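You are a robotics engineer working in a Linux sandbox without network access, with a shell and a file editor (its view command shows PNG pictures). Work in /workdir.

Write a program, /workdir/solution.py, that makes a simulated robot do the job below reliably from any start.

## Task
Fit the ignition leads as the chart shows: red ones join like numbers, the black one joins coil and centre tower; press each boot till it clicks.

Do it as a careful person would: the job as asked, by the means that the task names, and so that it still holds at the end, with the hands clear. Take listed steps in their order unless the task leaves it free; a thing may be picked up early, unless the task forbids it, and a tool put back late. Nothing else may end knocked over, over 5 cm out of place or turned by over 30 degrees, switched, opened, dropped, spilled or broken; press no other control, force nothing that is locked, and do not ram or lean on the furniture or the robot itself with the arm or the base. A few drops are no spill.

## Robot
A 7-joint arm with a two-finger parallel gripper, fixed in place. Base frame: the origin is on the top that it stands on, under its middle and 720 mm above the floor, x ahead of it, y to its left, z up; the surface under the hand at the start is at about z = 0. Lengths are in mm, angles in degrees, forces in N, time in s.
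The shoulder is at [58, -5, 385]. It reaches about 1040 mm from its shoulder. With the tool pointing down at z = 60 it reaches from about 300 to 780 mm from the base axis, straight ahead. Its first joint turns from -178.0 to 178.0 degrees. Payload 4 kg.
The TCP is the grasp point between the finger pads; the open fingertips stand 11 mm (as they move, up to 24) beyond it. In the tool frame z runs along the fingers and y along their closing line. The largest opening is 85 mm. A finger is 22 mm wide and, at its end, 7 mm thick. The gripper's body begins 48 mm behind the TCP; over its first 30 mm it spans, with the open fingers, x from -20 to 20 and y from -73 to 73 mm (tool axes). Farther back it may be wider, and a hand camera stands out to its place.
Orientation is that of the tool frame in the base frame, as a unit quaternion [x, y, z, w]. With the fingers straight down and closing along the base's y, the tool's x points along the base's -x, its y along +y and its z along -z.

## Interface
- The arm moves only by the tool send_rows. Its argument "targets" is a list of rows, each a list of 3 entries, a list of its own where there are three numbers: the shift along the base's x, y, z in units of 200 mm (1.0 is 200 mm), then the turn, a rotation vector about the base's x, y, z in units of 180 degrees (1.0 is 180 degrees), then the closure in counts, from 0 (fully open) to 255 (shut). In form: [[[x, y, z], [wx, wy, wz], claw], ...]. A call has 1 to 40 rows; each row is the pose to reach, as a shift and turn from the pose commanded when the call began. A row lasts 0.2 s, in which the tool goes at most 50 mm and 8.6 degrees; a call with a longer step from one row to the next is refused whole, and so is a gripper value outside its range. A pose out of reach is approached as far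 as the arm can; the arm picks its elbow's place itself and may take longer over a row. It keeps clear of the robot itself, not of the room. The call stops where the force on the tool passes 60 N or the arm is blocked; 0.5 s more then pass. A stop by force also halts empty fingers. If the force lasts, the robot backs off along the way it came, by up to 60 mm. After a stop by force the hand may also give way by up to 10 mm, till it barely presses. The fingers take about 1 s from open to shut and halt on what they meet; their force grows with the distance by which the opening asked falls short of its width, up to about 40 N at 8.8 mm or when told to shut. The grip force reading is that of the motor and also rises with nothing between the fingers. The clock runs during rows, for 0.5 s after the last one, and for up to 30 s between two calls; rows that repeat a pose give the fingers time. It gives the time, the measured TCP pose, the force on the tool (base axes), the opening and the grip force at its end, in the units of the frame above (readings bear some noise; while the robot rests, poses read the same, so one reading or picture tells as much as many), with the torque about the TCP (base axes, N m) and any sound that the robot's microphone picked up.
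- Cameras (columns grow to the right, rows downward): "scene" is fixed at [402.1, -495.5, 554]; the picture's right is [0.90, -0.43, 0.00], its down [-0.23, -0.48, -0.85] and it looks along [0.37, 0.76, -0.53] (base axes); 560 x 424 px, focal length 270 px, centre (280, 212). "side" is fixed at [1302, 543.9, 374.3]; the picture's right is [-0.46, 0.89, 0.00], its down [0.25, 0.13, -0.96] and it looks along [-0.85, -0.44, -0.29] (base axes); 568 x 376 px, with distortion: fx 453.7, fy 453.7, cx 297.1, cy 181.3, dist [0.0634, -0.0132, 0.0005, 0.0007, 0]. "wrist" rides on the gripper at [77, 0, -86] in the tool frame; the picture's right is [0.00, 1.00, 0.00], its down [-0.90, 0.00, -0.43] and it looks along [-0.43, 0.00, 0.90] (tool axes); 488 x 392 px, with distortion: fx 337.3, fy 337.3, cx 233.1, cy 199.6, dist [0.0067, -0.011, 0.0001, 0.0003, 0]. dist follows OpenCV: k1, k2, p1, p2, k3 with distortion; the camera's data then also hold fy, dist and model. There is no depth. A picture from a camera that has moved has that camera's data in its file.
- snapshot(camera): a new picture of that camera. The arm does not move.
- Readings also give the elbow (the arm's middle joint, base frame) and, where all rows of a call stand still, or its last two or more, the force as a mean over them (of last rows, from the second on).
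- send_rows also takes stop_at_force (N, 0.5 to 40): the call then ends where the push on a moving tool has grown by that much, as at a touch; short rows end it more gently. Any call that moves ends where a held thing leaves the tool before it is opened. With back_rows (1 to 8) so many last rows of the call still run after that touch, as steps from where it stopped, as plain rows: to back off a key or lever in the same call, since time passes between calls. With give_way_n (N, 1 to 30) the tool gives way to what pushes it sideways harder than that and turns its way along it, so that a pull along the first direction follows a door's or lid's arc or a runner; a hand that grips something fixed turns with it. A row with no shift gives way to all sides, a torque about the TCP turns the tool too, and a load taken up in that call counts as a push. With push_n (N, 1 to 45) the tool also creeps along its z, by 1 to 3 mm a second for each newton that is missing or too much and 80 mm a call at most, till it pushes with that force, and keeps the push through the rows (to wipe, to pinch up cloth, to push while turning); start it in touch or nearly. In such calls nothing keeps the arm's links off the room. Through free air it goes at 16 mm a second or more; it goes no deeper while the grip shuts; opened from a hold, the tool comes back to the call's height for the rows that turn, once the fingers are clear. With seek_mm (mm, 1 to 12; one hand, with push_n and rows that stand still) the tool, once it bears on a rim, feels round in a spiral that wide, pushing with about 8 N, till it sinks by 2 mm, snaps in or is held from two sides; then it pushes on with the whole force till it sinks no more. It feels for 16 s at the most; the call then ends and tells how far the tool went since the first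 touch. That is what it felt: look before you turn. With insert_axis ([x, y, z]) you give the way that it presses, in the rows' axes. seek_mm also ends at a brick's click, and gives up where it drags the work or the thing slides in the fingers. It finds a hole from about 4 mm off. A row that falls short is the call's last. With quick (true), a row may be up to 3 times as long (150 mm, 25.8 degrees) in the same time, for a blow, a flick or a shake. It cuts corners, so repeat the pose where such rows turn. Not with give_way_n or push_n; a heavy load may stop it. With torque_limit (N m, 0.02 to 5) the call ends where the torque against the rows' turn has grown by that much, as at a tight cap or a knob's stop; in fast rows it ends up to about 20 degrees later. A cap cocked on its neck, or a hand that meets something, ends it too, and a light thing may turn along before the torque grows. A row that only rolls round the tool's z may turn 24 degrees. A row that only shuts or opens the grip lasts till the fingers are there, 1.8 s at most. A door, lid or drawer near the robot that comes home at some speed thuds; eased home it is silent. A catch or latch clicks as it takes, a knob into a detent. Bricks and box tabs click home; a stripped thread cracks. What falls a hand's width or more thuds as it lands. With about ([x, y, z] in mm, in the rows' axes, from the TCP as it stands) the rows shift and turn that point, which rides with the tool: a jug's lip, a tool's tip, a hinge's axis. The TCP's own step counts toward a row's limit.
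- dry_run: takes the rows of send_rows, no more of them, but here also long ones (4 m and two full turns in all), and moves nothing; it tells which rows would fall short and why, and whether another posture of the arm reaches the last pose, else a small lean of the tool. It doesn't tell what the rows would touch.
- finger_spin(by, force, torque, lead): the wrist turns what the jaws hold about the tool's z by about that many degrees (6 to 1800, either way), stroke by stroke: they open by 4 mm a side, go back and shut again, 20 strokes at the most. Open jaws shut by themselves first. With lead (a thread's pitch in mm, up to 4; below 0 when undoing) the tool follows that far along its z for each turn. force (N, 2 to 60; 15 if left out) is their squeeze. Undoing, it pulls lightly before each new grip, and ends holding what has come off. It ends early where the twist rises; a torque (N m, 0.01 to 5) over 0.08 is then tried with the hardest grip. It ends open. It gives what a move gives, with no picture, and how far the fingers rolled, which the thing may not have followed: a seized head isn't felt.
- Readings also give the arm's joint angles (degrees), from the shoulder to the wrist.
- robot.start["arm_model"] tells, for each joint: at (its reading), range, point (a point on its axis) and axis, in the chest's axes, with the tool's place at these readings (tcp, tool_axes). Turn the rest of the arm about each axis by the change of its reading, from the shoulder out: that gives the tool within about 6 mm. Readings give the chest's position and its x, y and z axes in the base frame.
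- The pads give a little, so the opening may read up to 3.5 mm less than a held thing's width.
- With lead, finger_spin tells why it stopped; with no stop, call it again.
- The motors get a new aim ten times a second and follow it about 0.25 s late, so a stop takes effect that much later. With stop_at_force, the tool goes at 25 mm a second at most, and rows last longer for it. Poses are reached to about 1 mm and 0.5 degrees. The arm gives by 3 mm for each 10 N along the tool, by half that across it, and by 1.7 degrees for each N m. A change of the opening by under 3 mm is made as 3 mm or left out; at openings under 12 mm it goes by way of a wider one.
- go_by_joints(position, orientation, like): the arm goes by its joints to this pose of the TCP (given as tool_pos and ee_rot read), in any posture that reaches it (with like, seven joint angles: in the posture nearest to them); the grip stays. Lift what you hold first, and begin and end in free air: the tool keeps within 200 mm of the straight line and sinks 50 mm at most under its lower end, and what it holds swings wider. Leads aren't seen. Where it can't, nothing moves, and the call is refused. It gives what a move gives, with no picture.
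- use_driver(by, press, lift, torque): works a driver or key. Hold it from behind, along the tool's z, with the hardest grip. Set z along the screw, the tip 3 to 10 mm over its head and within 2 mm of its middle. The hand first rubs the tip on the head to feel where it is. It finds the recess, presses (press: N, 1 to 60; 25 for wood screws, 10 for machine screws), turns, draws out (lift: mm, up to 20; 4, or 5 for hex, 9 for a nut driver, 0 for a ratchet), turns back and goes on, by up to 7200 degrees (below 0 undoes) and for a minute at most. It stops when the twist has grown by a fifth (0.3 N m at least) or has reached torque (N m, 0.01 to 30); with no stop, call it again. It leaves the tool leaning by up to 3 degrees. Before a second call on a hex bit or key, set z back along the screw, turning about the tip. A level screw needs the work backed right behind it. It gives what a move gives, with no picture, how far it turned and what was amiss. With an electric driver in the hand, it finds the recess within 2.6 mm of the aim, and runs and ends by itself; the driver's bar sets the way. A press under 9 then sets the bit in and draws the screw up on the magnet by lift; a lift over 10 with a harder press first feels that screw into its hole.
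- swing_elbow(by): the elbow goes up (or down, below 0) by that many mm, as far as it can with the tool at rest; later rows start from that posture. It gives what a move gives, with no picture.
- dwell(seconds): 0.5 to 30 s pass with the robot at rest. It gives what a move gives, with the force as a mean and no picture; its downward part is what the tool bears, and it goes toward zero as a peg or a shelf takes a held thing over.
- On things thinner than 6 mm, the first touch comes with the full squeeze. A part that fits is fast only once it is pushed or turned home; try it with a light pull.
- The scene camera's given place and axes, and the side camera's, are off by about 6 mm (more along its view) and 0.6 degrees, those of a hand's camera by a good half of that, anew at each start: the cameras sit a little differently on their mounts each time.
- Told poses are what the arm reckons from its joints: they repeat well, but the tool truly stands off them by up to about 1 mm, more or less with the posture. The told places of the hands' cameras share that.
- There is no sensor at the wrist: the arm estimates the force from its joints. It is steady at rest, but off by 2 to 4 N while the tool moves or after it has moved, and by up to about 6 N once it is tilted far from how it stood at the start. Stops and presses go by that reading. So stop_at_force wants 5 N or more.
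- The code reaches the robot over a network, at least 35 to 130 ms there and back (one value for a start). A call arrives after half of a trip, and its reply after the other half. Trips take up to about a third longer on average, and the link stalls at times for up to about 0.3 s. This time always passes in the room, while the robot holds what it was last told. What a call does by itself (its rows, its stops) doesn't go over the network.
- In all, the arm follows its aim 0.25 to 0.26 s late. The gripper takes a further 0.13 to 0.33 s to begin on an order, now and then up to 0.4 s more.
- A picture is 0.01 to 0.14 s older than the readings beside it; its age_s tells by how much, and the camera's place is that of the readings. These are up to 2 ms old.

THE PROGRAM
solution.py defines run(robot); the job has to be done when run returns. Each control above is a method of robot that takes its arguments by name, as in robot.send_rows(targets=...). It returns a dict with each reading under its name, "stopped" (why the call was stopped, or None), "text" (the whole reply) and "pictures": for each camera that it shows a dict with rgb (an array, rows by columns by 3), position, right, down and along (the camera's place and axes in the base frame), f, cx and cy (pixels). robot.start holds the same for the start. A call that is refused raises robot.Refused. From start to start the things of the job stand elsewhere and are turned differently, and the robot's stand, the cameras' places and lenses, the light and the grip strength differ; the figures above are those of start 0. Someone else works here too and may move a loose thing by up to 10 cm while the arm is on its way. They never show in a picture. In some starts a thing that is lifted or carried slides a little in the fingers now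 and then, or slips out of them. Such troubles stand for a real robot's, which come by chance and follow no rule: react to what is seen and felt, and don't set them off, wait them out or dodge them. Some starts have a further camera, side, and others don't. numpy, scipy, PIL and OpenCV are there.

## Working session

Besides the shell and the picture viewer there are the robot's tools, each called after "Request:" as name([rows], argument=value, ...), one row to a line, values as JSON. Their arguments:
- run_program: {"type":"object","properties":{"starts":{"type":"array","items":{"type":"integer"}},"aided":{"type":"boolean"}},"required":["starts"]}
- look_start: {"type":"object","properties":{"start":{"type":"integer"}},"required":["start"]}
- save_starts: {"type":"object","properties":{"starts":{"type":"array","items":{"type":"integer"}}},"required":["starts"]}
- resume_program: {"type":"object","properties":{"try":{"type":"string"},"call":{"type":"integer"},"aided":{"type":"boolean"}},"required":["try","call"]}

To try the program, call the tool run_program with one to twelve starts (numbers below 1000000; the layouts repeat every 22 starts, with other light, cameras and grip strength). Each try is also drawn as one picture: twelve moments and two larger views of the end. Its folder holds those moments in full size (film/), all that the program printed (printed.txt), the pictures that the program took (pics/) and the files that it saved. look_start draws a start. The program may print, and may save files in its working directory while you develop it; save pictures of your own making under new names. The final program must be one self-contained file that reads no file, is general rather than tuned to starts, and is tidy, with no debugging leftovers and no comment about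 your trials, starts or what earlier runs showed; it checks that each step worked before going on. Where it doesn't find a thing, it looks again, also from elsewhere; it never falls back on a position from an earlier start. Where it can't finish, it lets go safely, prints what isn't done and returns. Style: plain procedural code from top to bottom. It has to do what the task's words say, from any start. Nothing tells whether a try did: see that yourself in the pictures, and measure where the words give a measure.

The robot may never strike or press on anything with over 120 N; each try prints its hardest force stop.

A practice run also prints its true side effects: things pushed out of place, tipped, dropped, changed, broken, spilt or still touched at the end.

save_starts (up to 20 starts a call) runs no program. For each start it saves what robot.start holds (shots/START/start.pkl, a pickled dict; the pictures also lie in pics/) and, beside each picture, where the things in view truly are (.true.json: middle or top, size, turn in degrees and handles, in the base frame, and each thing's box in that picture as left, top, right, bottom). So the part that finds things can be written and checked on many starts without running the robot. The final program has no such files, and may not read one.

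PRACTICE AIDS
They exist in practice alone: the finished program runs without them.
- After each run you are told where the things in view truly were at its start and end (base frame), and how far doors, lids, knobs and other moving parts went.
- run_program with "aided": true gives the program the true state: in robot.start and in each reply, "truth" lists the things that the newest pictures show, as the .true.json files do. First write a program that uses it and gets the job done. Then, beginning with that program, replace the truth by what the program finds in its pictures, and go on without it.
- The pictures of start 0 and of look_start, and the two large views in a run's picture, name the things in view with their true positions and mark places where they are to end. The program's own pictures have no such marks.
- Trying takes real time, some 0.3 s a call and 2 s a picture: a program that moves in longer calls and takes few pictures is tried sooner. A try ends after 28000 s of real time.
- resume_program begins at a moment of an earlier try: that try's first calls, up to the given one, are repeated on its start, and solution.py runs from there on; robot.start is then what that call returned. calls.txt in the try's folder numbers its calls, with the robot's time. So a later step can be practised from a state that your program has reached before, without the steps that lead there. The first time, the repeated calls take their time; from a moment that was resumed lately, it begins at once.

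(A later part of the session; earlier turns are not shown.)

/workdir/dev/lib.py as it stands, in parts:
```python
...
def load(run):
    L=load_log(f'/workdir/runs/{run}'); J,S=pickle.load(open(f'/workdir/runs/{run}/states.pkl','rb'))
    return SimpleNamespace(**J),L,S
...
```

Request:
run_program(starts=[1012,1013,1014,1015,1016,1017,1018,1019,1020,1021])

```text
start 1012: the program ran to its end; ended at 1062 s after 465 calls; force stops 0; side effects: none; picture: runs/033_start1012/film.png
truly, at the start (base frame, mm): red ignition lead middle [631.0, 135.0, 4.0]; red lead boot middle [459.0, -50.0, 8.0], turned 137.0 degrees; red lead boot middle [802.0, 319.0, 8.0], turned 137.0 degrees; red ignition lead middle [544.0, 94.0, 4.0]; red lead boot middle [370.0, -88.0, 8.0], turned 136.0 degrees; red lead boot middle [719.0, 276.0, 8.0], turned 136.0 degrees; red ignition lead middle [596.0, 233.0, 4.0]; red lead boot middle [427.0, 45.0, 8.0], turned 138.0 degrees; red lead boot middle [765.0, 420.0, 8.0], turned 138.0 degrees; red ignition lead middle [438.0, 142.0, 4.0]; red lead boot middle [245.0, -20.0, 8.0], turned 130.0 degrees; red lead boot middle [630.0, 305.0, 8.0], turned 130.0 degrees; black ignition lead middle [559.0, 271.0, 5.0]; black lead boot middle [439.0, 169.0, 8.0], turned 130.0 degrees; black lead boot middle [678.0, 372.0, 8.0], turned 130.0 degrees; lead chart middle [254.0, 439.0, 133.0], turned 42.0 degrees
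truly, at the end (base frame, mm): red ignition lead middle [378.0, 271.0, 236.0]; red lead boot middle [331.0, 198.0, 99.0], turned 148.0 degrees; red lead boot middle [436.0, 337.0, 119.0], turned -156.0 degrees; red ignition lead middle [385.0, 247.0, 221.0]; red lead boot middle [280.0, 147.0, 99.0], turned 157.0 degrees; red lead boot middle [502.0, 337.0, 119.0], turned -89.0 degrees; red ignition lead middle [344.0, 204.0, 215.0]; red lead boot middle [229.0, 96.0, 99.0], turned 158.0 degrees; red lead boot middle [469.0, 304.0, 119.0], turned -89.0 degrees; red ignition lead middle [416.0, 312.0, 238.0]; red lead boot middle [382.0, 249.0, 99.0], turned 157.0 degrees; red lead boot middle [469.0, 370.0, 119.0], turned -64.0 degrees; black ignition lead middle [518.0, 390.0, 210.0]; black lead boot middle [572.0, 439.0, 135.0], turned -167.0 degrees; black lead boot middle [469.0, 337.0, 127.0], turned -21.0 degrees
All five leads are fitted.

start 1013: the program ran to its end; ended at 1057 s after 469 calls; force stops 0; side effects: none; picture: runs/033_start1013/film.png
truly, at the start (base frame, mm): red ignition lead middle [556.0, -132.0, 4.0]; red lead boot middle [734.0, -311.0, 8.0], turned -135.0 degrees; red lead boot middle [378.0, 46.0, 8.0], turned -135.0 degrees; red ignition lead middle [592.0, -225.0, 4.0]; red lead boot middle [771.0, -401.0, 8.0], turned -134.0 degrees; red lead boot middle [411.0, -49.0, 8.0], turned -134.0 degrees; red ignition lead middle [463.0, -135.0, 4.0]; red lead boot middle [638.0, -317.0, 8.0], turned -136.0 degrees; red lead boot middle [288.0, 46.0, 8.0], turned -136.0 degrees; red ignition lead middle [526.0, -256.0, 4.0]; red lead boot middle [701.0, -437.0, 8.0], turned -136.0 degrees; red lead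 boot middle [350.0, -75.0, 8.0], turned -136.0 degrees; black ignition lead middle [368.0, -162.0, 5.0]; black lead boot middle [480.0, -273.0, 8.0], turned -135.0 degrees; black lead boot middle [257.0, -52.0, 8.0], turned -135.0 degrees
truly, at the end (base frame, mm): red ignition lead middle [471.0, -396.0, 215.0]; red lead boot middle [575.0, -513.0, 99.0], turned -93.0 degrees; red lead boot middle [368.0, -273.0, 119.0], turned -32.0 degrees; red ignition lead middle [430.0, -358.0, 221.0]; red lead boot middle [525.0, -463.0, 99.0], turned -17.0 degrees; red lead boot middle [335.0, -240.0, 119.0], turned 68.0 degrees; red ignition lead middle [358.0, -325.0, 237.0]; red lead boot middle [423.0, -361.0, 99.0], turned -113.0 degrees; red lead boot middle [302.0, -273.0, 119.0], turned -39.0 degrees; red ignition lead middle [400.0, -366.0, 236.0]; red lead boot middle [474.0, -412.0, 99.0], turned -113.0 degrees; red lead boot middle [335.0, -306.0, 119.0], turned -15.0 degrees; black ignition lead middle [279.0, -226.0, 210.0]; black lead boot middle [335.0, -273.0, 127.0], turned -102.0 degrees; black lead boot middle [233.0, -170.0, 135.0], turned 84.0 degrees
All five leads are fitted.

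start 1014: the program ran to its end; ended at 1192 s after 536 calls; force stops 0; side effects: none; picture: runs/033_start1014/film.png
truly, at the start (base frame, mm): red ignition lead middle [577.0, -151.0, 4.0]; red lead boot middle [757.0, -327.0, 8.0], turned -134.0 degrees; red lead boot middle [397.0, 26.0, 8.0], turned -134.0 degrees; red ignition lead middle [574.0, -244.0, 6.0]; red lead boot middle [684.0, -464.0, 23.0], turned -142.0 degrees; red lead boot middle [414.0, -51.0, 8.0], turned -137.0 degrees; red ignition lead middle [435.0, -186.0, 10.0]; red lead boot middle [611.0, -366.0, 9.0], turned 52.0 degrees; red lead boot middle [271.0, 4.0, 8.0], turned -140.0 degrees; red ignition lead middle [530.0, -295.0, 4.0]; red lead boot middle [700.0, -482.0, 8.0], turned -138.0 degrees; red lead boot middle [358.0, -112.0, 8.0], turned -137.0 degrees; black ignition lead middle [376.0, -175.0, 5.0]; black lead boot middle [489.0, -285.0, 8.0], turned -134.0 degrees; black lead boot middle [263.0, -66.0, 8.0], turned -134.0 degrees
truly, at the end (base frame, mm): red ignition lead middle [354.0, -328.0, 236.0]; red lead boot middle [423.0, -361.0, 99.0], turned -121.0 degrees; red lead boot middle [302.0, -273.0, 119.0], turned -38.0 degrees; red ignition lead middle [406.0, -367.0, 237.0]; red lead boot middle [474.0, -412.0, 99.0], turned -133.0 degrees; red lead boot middle [335.0, -306.0, 119.0], turned 128.0 degrees; red ignition lead middle [430.0, -358.0, 222.0]; red lead boot middle [525.0, -463.0, 99.0], turned -127.0 degrees; red lead boot middle [335.0, -241.0, 119.0], turned 168.0 degrees; red ignition lead middle [472.0, -397.0, 217.0]; red lead boot middle [575.0, -513.0, 99.0], turned 178.0 degrees; red lead boot middle [368.0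, -274.0, 119.0], turned 72.0 degrees; black ignition lead middle [281.0, -225.0, 210.0]; black lead boot middle [233.0, -170.0, 135.0], turned -98.0 degrees; black lead boot middle [335.0, -273.0, 127.0], turned 80.0 degrees
All five leads are fitted.

start 1015: the program ran to its end; ended at 1243 s after 559 calls; force stops 0; side effects: none; picture: runs/033_start1015/film.png
truly, at the start (base frame, mm): red ignition lead middle [658.0, 162.0, 4.0]; red lead boot middle [475.0, -11.0, 8.0], turned 134.0 degrees; red lead boot middle [841.0, 335.0, 8.0], turned 133.0 degrees; red ignition lead middle [518.0, 106.0, 4.0]; red lead boot middle [328.0, -60.0, 8.0], turned 130.0 degrees; red lead boot middle [705.0, 275.0, 8.0], turned 132.0 degrees; red ignition lead middle [570.0, 181.0, 8.0]; red lead boot middle [462.0, -44.0, 22.0], turned 165.0 degrees; red lead boot middle [717.0, 384.0, 8.0], turned 140.0 degrees; red ignition lead middle [444.0, 144.0, 8.0]; red lead boot middle [291.0, -56.0, 10.0], turned 133.0 degrees; red lead boot middle [599.0, 342.0, 9.0], turned -39.0 degrees; black ignition lead middle [551.0, 276.0, 5.0]; black lead boot middle [443.0, 162.0, 8.0], turned 137.0 degrees; black lead boot middle [660.0, 390.0, 8.0], turned 137.0 degrees
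truly, at the end (base frame, mm): red ignition lead middle [376.0, 273.0, 236.0]; red lead boot middle [331.0, 198.0, 99.0], turned 127.0 degrees; red lead boot middle [436.0, 337.0, 119.0], turned -110.0 degrees; red ignition lead middle [385.0, 243.0, 221.0]; red lead boot middle [280.0, 147.0, 99.0], turned -177.0 degrees; red lead boot middle [502.0, 337.0, 119.0], turned -22.0 degrees; red ignition lead middle [417.0, 315.0, 237.0]; red lead boot middle [381.0, 249.0, 99.0], turned 167.0 degrees; red lead boot middle [470.0, 370.0, 119.0], turned -105.0 degrees; red ignition lead middle [349.0, 196.0, 215.0]; red lead boot middle [229.0, 96.0, 99.0], turned -76.0 degrees; red lead boot middle [469.0, 304.0, 119.0], turned 149.0 degrees; black ignition lead middle [519.0, 391.0, 210.0]; black lead boot middle [572.0, 439.0, 135.0], turned -159.0 degrees; black lead boot middle [469.0, 337.0, 127.0], turned -31.0 degrees
All five leads are fitted.

start 1016: the program ran to its end; ended at 1052 s after 461 calls; force stops 0; side effects: none; picture: runs/033_start1016/film.png
truly, at the start (base frame, mm): red ignition lead middle [578.0, -83.0, 4.0]; red lead boot middle [761.0, -256.0, 8.0], turned -133.0 degrees; red lead boot middle [395.0, 90.0, 8.0], turned -133.0 degrees; red ignition lead middle [658.0, -289.0, 5.0]; red lead boot middle [805.0, -491.0, 9.0], turned -134.0 degrees; red lead boot middle [537.0, -69.0, 9.0], turned -150.0 degrees; red ignition lead middle [535.0, -144.0, 7.0]; red lead boot middle [731.0, -298.0, 9.0], turned -126.0 degrees; red lead boot middle [374.0, 48.0, 8.0], turned -147.0 degrees; red ignition lead middle [570.0, -271.0, 4.0]; red lead boot middle [736.0, -460.0, 8.0], turned -139.0 degrees; red lead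 boot middle [403.0, -81.0, 8.0], turned -139.0 degrees; black ignition lead middle [391.0, -110.0, 5.0]; black lead boot middle [493.0, -229.0, 8.0], turned -139.0 degrees; black lead boot middle [289.0, 10.0, 8.0], turned -139.0 degrees; lead chart middle [300.0, -474.0, 133.0], turned 129.0 degrees
truly, at the end (base frame, mm): red ignition lead middle [394.0, -289.0, 237.0]; red lead boot middle [458.0, -325.0, 99.0], turned -112.0 degrees; red lead boot middle [338.0, -238.0, 119.0], turned -19.0 degrees; red ignition lead middle [507.0, -365.0, 216.0]; red lead boot middle [611.0, -478.0, 99.0], turned -93.0 degrees; red lead boot middle [404.0, -238.0, 119.0], turned 112.0 degrees; red ignition lead middle [463.0, -319.0, 221.0]; red lead boot middle [560.0, -427.0, 99.0], turned -103.0 degrees; red lead boot middle [371.0, -205.0, 119.0], turned -23.0 degrees; red ignition lead middle [436.0, -329.0, 236.0]; red lead boot middle [509.0, -376.0, 99.0], turned -113.0 degrees; red lead boot middle [370.0, -270.0, 119.0], turned -16.0 degrees; black ignition lead middle [320.0, -190.0, 211.0]; black lead boot middle [370.0, -238.0, 127.0], turned -75.0 degrees; black lead boot middle [268.0, -135.0, 135.0], turned 76.0 degrees
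All five leads are fitted.

start 1017: the program ran to its end; ended at 1231 s after 551 calls; force stops 0; side effects: none; picture: runs/033_start1017/film.png
truly, at the start (base frame, mm): red ignition lead middle [596.0, 168.0, 8.0]; red lead boot middle [359.0, 100.0, 10.0], turned 91.0 degrees; red lead boot middle [794.0, 312.0, 8.0], turned 141.0 degrees; red ignition lead middle [551.0, 78.0, 4.0]; red lead boot middle [437.0, -143.0, -2.0], turned 144.0 degrees; red lead boot middle [711.0, 271.0, 8.0], turned 135.0 degrees; red ignition lead middle [584.0, 184.0, 4.0]; red lead boot middle [402.0, 9.0, 8.0], turned 134.0 degrees; red lead boot middle [765.0, 360.0, 8.0], turned 134.0 degrees; red ignition lead middle [447.0, 87.0, 4.0]; red lead boot middle [284.0, -105.0, 8.0], turned 140.0 degrees; red lead boot middle [609.0, 279.0, 8.0], turned 140.0 degrees; black ignition lead middle [564.0, 263.0, 5.0]; black lead boot middle [447.0, 159.0, 8.0], turned 132.0 degrees; black lead boot middle [681.0, 368.0, 8.0], turned 132.0 degrees; lead chart middle [322.0, 513.0, 133.0], turned 44.0 degrees
truly, at the end (base frame, mm): red ignition lead middle [461.0, 366.0, 165.0]; red lead boot middle [469.0, 370.0, 119.0], turned 109.0 degrees; red lead boot middle [382.0, 249.0, 99.0], turned -12.0 degrees; red ignition lead middle [344.0, 203.0, 216.0]; red lead boot middle [229.0, 96.0, 99.0], turned 122.0 degrees; red lead boot middle [469.0, 304.0, 119.0], turned -33.0 degrees; red ignition lead middle [384.0, 243.0, 221.0]; red lead boot middle [280.0, 147.0, 99.0], turned -154.0 degrees; red lead boot middle [502.0, 336.0, 119.0], turned -22.0 degrees; red ignition lead middle [377.0, 271.0, 236.0]; red lead boot middle [331.0, 198.0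, 99.0], turned 157.0 degrees; red lead boot middle [436.0, 337.0, 119.0], turned -109.0 degrees; black ignition lead middle [519.0, 392.0, 209.0]; black lead boot middle [572.0, 439.0, 135.0], turned -174.0 degrees; black lead boot middle [470.0, 337.0, 127.0], turned -22.0 degrees
All five leads are fitted.

start 1018: the program ran to its end; ended at 1135 s after 496 calls; force stops 0; side effects: none; picture: runs/033_start1018/film.png
truly, at the start (base frame, mm): red ignition lead middle [627.0, 158.0, 4.0]; red lead boot middle [465.0, -36.0, 8.0], turned 140.0 degrees; red lead boot middle [789.0, 351.0, 8.0], turned 140.0 degrees; red ignition lead middle [525.0, 68.0, 4.0]; red lead boot middle [357.0, -120.0, 8.0], turned 138.0 degrees; red lead boot middle [692.0, 257.0, 8.0], turned 138.0 degrees; red ignition lead middle [613.0, 272.0, 4.0]; red lead boot middle [450.0, 80.0, 8.0], turned 140.0 degrees; red lead boot middle [777.0, 464.0, 8.0], turned 140.0 degrees; red ignition lead middle [437.0, 100.0, 4.0]; red lead boot middle [268.0, -88.0, 8.0], turned 138.0 degrees; red lead boot middle [605.0, 287.0, 8.0], turned 138.0 degrees; black ignition lead middle [579.0, 301.0, 5.0]; black lead boot middle [470.0, 188.0, 8.0], turned 136.0 degrees; black lead boot middle [688.0, 414.0, 8.0], turned 136.0 degrees; lead chart middle [334.0, 509.0, 133.0], turned 51.0 degrees
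truly, at the end (base frame, mm): red ignition lead middle [345.0, 204.0, 215.0]; red lead boot middle [229.0, 96.0, 99.0], turned 158.0 degrees; red lead boot middle [469.0, 304.0, 119.0], turned -89.0 degrees; red ignition lead middle [386.0, 247.0, 221.0]; red lead boot middle [280.0, 147.0, 99.0], turned 148.0 degrees; red lead boot middle [502.0, 337.0, 119.0], turned -113.0 degrees; red ignition lead middle [377.0, 272.0, 236.0]; red lead boot middle [331.0, 198.0, 99.0], turned 158.0 degrees; red lead boot middle [436.0, 337.0, 119.0], turned -110.0 degrees; red ignition lead middle [417.0, 315.0, 237.0]; red lead boot middle [382.0, 249.0, 99.0], turned 148.0 degrees; red lead boot middle [469.0, 370.0, 119.0], turned -106.0 degrees; black ignition lead middle [518.0, 393.0, 209.0]; black lead boot middle [572.0, 439.0, 135.0], turned -178.0 degrees; black lead boot middle [469.0, 337.0, 127.0], turned -20.0 degrees
All five leads are fitted.

start 1019: the program ran to its end; ended at 1157 s after 525 calls; force stops 0; side effects: none; picture: runs/033_start1019/film.png
truly, at the start (base frame, mm): red ignition lead middle [488.0, -59.0, 5.0]; red lead boot middle [665.0, -235.0, 8.0], turned 39.0 degrees; red lead boot middle [280.0, 81.0, 9.0], turned -119.0 degrees; red ignition lead middle [559.0, -205.0, 4.0]; red lead boot middle [721.0, -390.0, 8.0], turned -153.0 degrees; red lead boot middle [347.0, -76.0, 8.0], turned -113.0 degrees; red ignition lead middle [506.0, -150.0, 8.0]; red lead boot middle [658.0, -351.0, 8.0], turned -141.0 degrees; red lead boot middle [362.0, 57.0, 10.0], turned -153.0 degrees; red ignition lead middle [531.0, -275.0, 4.0]; red lead boot middle [715.0, -446.0, 8.0], turned -133.0 degrees; red lead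 boot middle [346.0, -103.0, 8.0], turned -133.0 degrees; black ignition lead middle [379.0, -182.0, 5.0]; black lead boot middle [494.0, -289.0, 8.0], turned -133.0 degrees; black lead boot middle [265.0, -75.0, 8.0], turned -133.0 degrees
truly, at the end (base frame, mm): red ignition lead middle [469.0, -397.0, 215.0]; red lead boot middle [575.0, -513.0, 99.0], turned -138.0 degrees; red lead boot middle [368.0, -273.0, 119.0], turned 33.0 degrees; red ignition lead middle [429.0, -358.0, 221.0]; red lead boot middle [524.0, -463.0, 99.0], turned -37.0 degrees; red lead boot middle [335.0, -240.0, 119.0], turned 68.0 degrees; red ignition lead middle [400.0, -365.0, 235.0]; red lead boot middle [474.0, -412.0, 99.0], turned -113.0 degrees; red lead boot middle [335.0, -306.0, 119.0], turned -97.0 degrees; red ignition lead middle [358.0, -326.0, 237.0]; red lead boot middle [423.0, -361.0, 99.0], turned -113.0 degrees; red lead boot middle [302.0, -273.0, 119.0], turned 11.0 degrees; black ignition lead middle [282.0, -226.0, 210.0]; black lead boot middle [335.0, -273.0, 127.0], turned -120.0 degrees; black lead boot middle [233.0, -170.0, 135.0], turned 128.0 degrees
All five leads are fitted.

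start 1020: the program ran to its end; ended at 1170 s after 495 calls; force stops 0; side effects: none; picture: runs/033_start1020/film.png
truly, at the start (base frame, mm): red ignition lead middle [512.0, -160.0, 4.0]; red lead boot middle [695.0, -332.0, 8.0], turned -133.0 degrees; red lead boot middle [328.0, 12.0, 8.0], turned -133.0 degrees; red ignition lead middle [582.0, -277.0, 4.0]; red lead boot middle [761.0, -455.0, 8.0], turned -135.0 degrees; red lead boot middle [403.0, -100.0, 8.0], turned -135.0 degrees; red ignition lead middle [392.0, -160.0, 4.0]; red lead boot middle [572.0, -337.0, 8.0], turned -134.0 degrees; red lead boot middle [212.0, 17.0, 8.0], turned -135.0 degrees; red ignition lead middle [504.0, -287.0, 4.0]; red lead boot middle [684.0, -463.0, 8.0], turned -134.0 degrees; red lead boot middle [324.0, -111.0, 8.0], turned -134.0 degrees; black ignition lead middle [359.0, -235.0, 5.0]; black lead boot middle [469.0, -347.0, 8.0], turned -136.0 degrees; black lead boot middle [250.0, -122.0, 8.0], turned -136.0 degrees
truly, at the end (base frame, mm): red ignition lead middle [322.0, -361.0, 237.0]; red lead boot middle [387.0, -396.0, 99.0], turned -122.0 degrees; red lead boot middle [267.0, -308.0, 119.0], turned -15.0 degrees; red ignition lead middle [364.0, -401.0, 236.0]; red lead boot middle [438.0, -447.0, 99.0], turned -178.0 degrees; red lead boot middle [300.0, -341.0, 119.0], turned 19.0 degrees; red ignition lead middle [434.0, -434.0, 215.0]; red lead boot middle [540.0, -549.0, 99.0], turned -91.0 degrees; red lead boot middle [333.0, -309.0, 119.0], turned 14.0 degrees; red ignition lead middle [391.0, -392.0, 221.0]; red lead boot middle [489.0, -498.0, 99.0], turned -113.0 degrees; red lead boot middle [300.0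, -276.0, 119.0], turned -6.0 degrees; black ignition lead middle [247.0, -260.0, 210.0]; black lead boot middle [299.0, -308.0, 127.0], turned -121.0 degrees; black lead boot middle [197.0, -206.0, 135.0], turned 150.0 degrees
All five leads are fitted.

start 1021: the program ran to its end; ended at 1434 s after 638 calls; force stops 0; side effects: none; picture: runs/033_start1021/film.png
truly, at the start (base frame, mm): red ignition lead middle [65.0, 575.0, 4.0]; red lead boot middle [239.0, 757.0, 8.0], turned -44.0 degrees; red lead boot middle [-109.0, 393.0, 8.0], turned -44.0 degrees; red ignition lead middle [169.0, 618.0, 4.0]; red lead boot middle [333.0, 809.0, 8.0], turned -41.0 degrees; red lead boot middle [5.0, 427.0, 8.0], turned -41.0 degrees; red ignition lead middle [156.0, 533.0, 4.0]; red lead boot middle [322.0, 723.0, 8.0], turned -41.0 degrees; red lead boot middle [-9.0, 343.0, 8.0], turned -41.0 degrees; red ignition lead middle [226.0, 577.0, 4.0]; red lead boot middle [393.0, 767.0, 8.0], turned -41.0 degrees; red lead boot middle [60.0, 388.0, 8.0], turned -41.0 degrees; black ignition lead middle [138.0, 412.0, 5.0]; black lead boot middle [244.0, 528.0, 8.0], turned -42.0 degrees; black lead boot middle [32.0, 296.0, 8.0], turned -42.0 degrees
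truly, at the end (base frame, mm): red ignition lead middle [347.0, 514.0, 213.0]; red lead boot middle [238.0, 404.0, 119.0], turned -33.0 degrees; red lead boot middle [478.0, 611.0, 99.0], turned 52.0 degrees; red ignition lead middle [291.0, 396.0, 238.0]; red lead boot middle [325.0, 458.0, 99.0], turned -33.0 degrees; red lead boot middle [238.0, 338.0, 119.0], turned 158.0 degrees; red ignition lead middle [320.0, 464.0, 223.0]; red lead boot middle [427.0, 560.0, 99.0], turned -137.0 degrees; red lead boot middle [205.0, 370.0, 119.0], turned -138.0 degrees; red ignition lead middle [327.0, 439.0, 236.0]; red lead boot middle [376.0, 509.0, 99.0], turned -13.0 degrees; red lead boot middle [270.0, 371.0, 119.0], turned 31.0 degrees; black ignition lead middle [189.0, 318.0, 210.0]; black lead boot middle [237.0, 370.0, 127.0], turned -10.0 degrees; black lead boot middle [135.0, 268.0, 135.0], turned -121.0 degrees
All five leads are fitted.
```

View /workdir/runs/032_start1024/film.png

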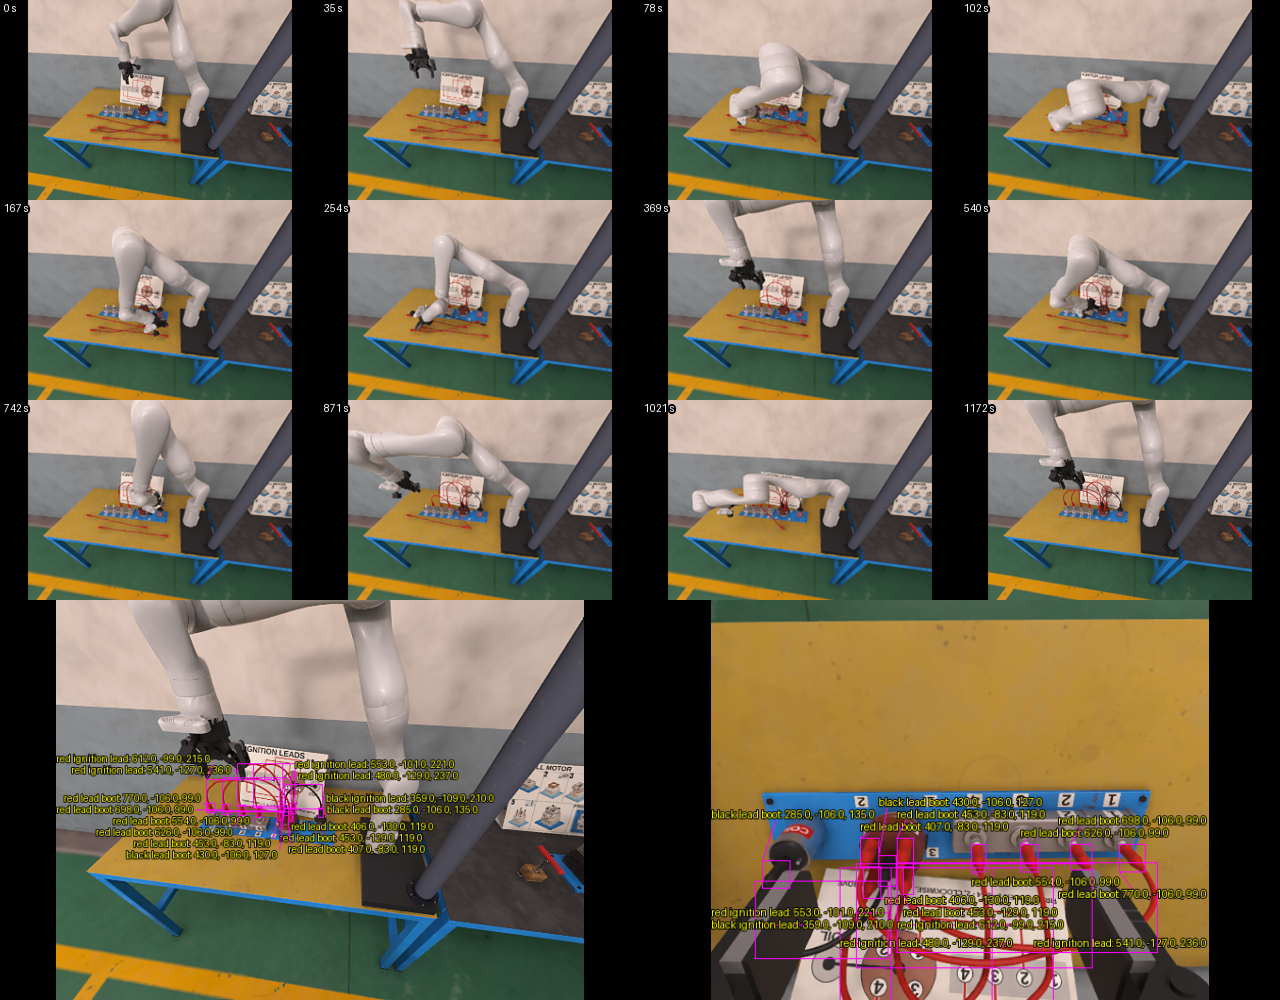

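```bash
cd /workdir && md5sum solution.py dev/final_v10.py && ls runs/033_start1017/ runs/033_start1017/film | tr '\n' ' ' && python - <<'EOF'
import glob,re,cv2,numpy as np
def rounds(d):
    calls=[l.split()[-1] for l in open(d+'/calls.txt') if l.strip()]
    import json
    eyes=np.array([json.load(open(f))['position'] for f in sorted(glob.glob(d+'/pics/*_wrist.json'))])
    return eyes
for d in sorted(glob.glob('runs/030_start26[59]')+glob.glob('runs/03[23]_start*')):
    e=rounds(d)
    top=e[np.abs(e[:,2]-610)<6]
    print(d.split('/')[1],'rounds',len(top)-2, end=' | ')
fs=sorted(glob.glob('runs/033_start1017/pics/*_wrist.png'))[-4:]
last=sorted(glob.glob('runs/033_start1017/film/*'))[-1]
ims=[cv2.resize(cv2.imread(f),(610,490)) for f in fs[:1]+fs[2:]+[last]]
cv2.imwrite('m.png',np.vstack([np.hstack(ims[:2]),np.hstack(ims[2:])]))
EOF
```

```text
fe84d66fb9b89db61e591e03fd25c861  solution.py
fe84d66fb9b89db61e591e03fd25c861  dev/final_v10.py
runs/033_start1017/: calls.txt film film.png pics printed.txt solution.py  runs/033_start1017/film: 00_0s.png 01_35s.png 02_79s.png 03_123s.png 04_192s.png 05_295s.png 06_373s.png 07_539s.png 08_743s.png 09_977s.png 10_1084s.png 11_1231s.png 030_start265 rounds 13 | 030_start269 rounds 13 | 032_start1022 rounds 12 | 032_start1023 rounds 13 | 032_start1024 rounds 12 | 032_start1025 rounds 10 | 032_start1026 rounds 11 | 032_start1027 rounds 12 | 032_start1028 rounds 10 | 032_start1029 rounds 12 | 032_start1030 rounds 12 | 032_start1031 rounds 12 | 032_start1032 rounds 10 | 032_start1033 rounds 13 | 033_start1012 rounds 11 | 033_start1013 rounds 10 | 033_start1014 rounds 12 | 033_start1015 rounds 13 | 033_start1016 rounds 10 | 033_start1017 rounds 11 | 033_start1018 rounds 12 | 033_start1019 rounds 11 | 033_start1020 rounds 11 | 033_start1021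 rounds 15 | 
```

View /workdir/m.png

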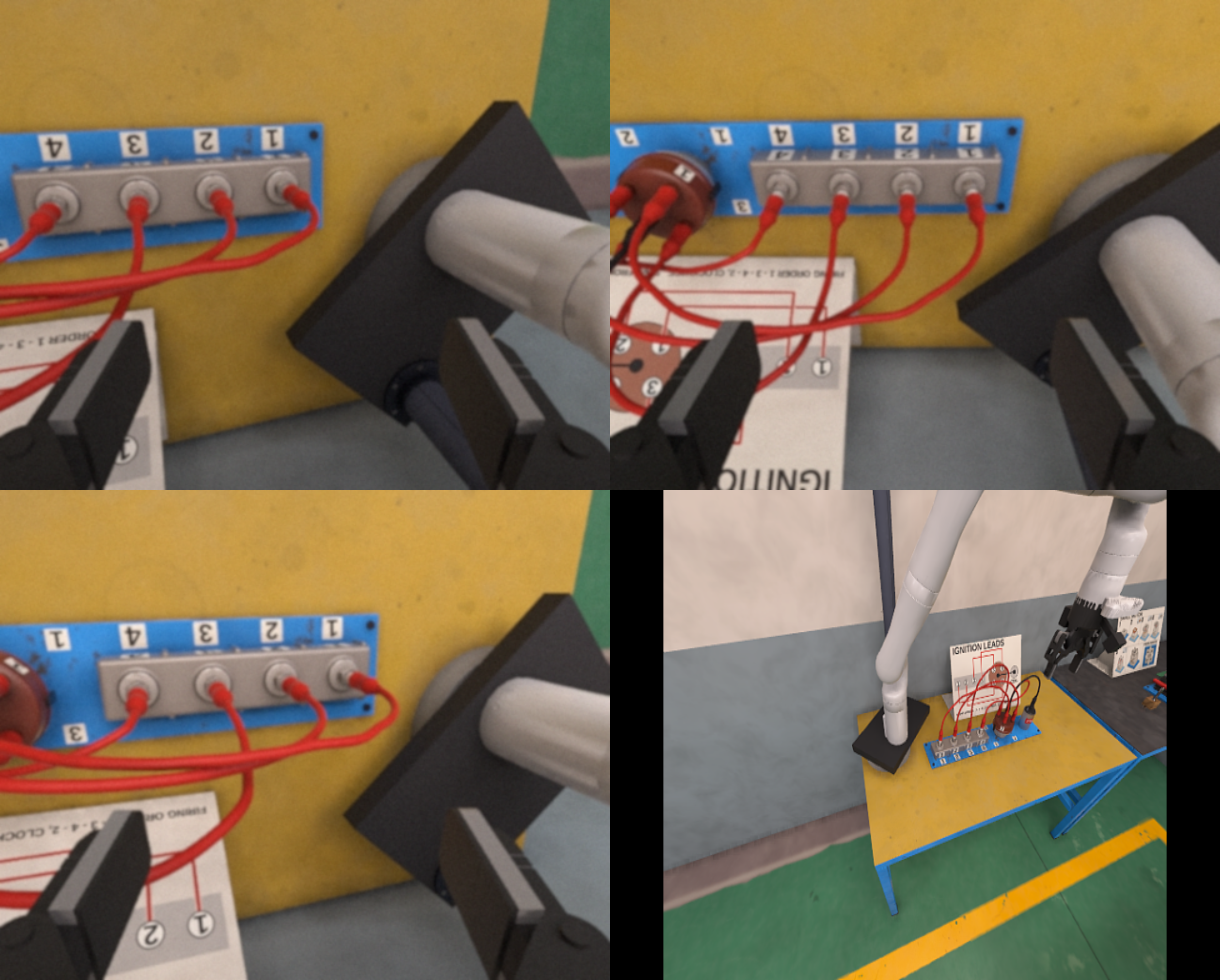

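```bash
cd /workdir && md5sum solution.py dev/final_v10.py && wc -l solution.py && python3 -c "import ast;ast.parse(open('solution.py').read());print('parses')" && grep -nE "open\(|truth|pickle|imwrite|np\.(load|save)" solution.py; echo "grep rc=$?"
```

```text
fe84d66fb9b89db61e591e03fd25c861  solution.py
fe84d66fb9b89db61e591e03fd25c861  dev/final_v10.py
1497 solution.py
parses
grep rc=1
```

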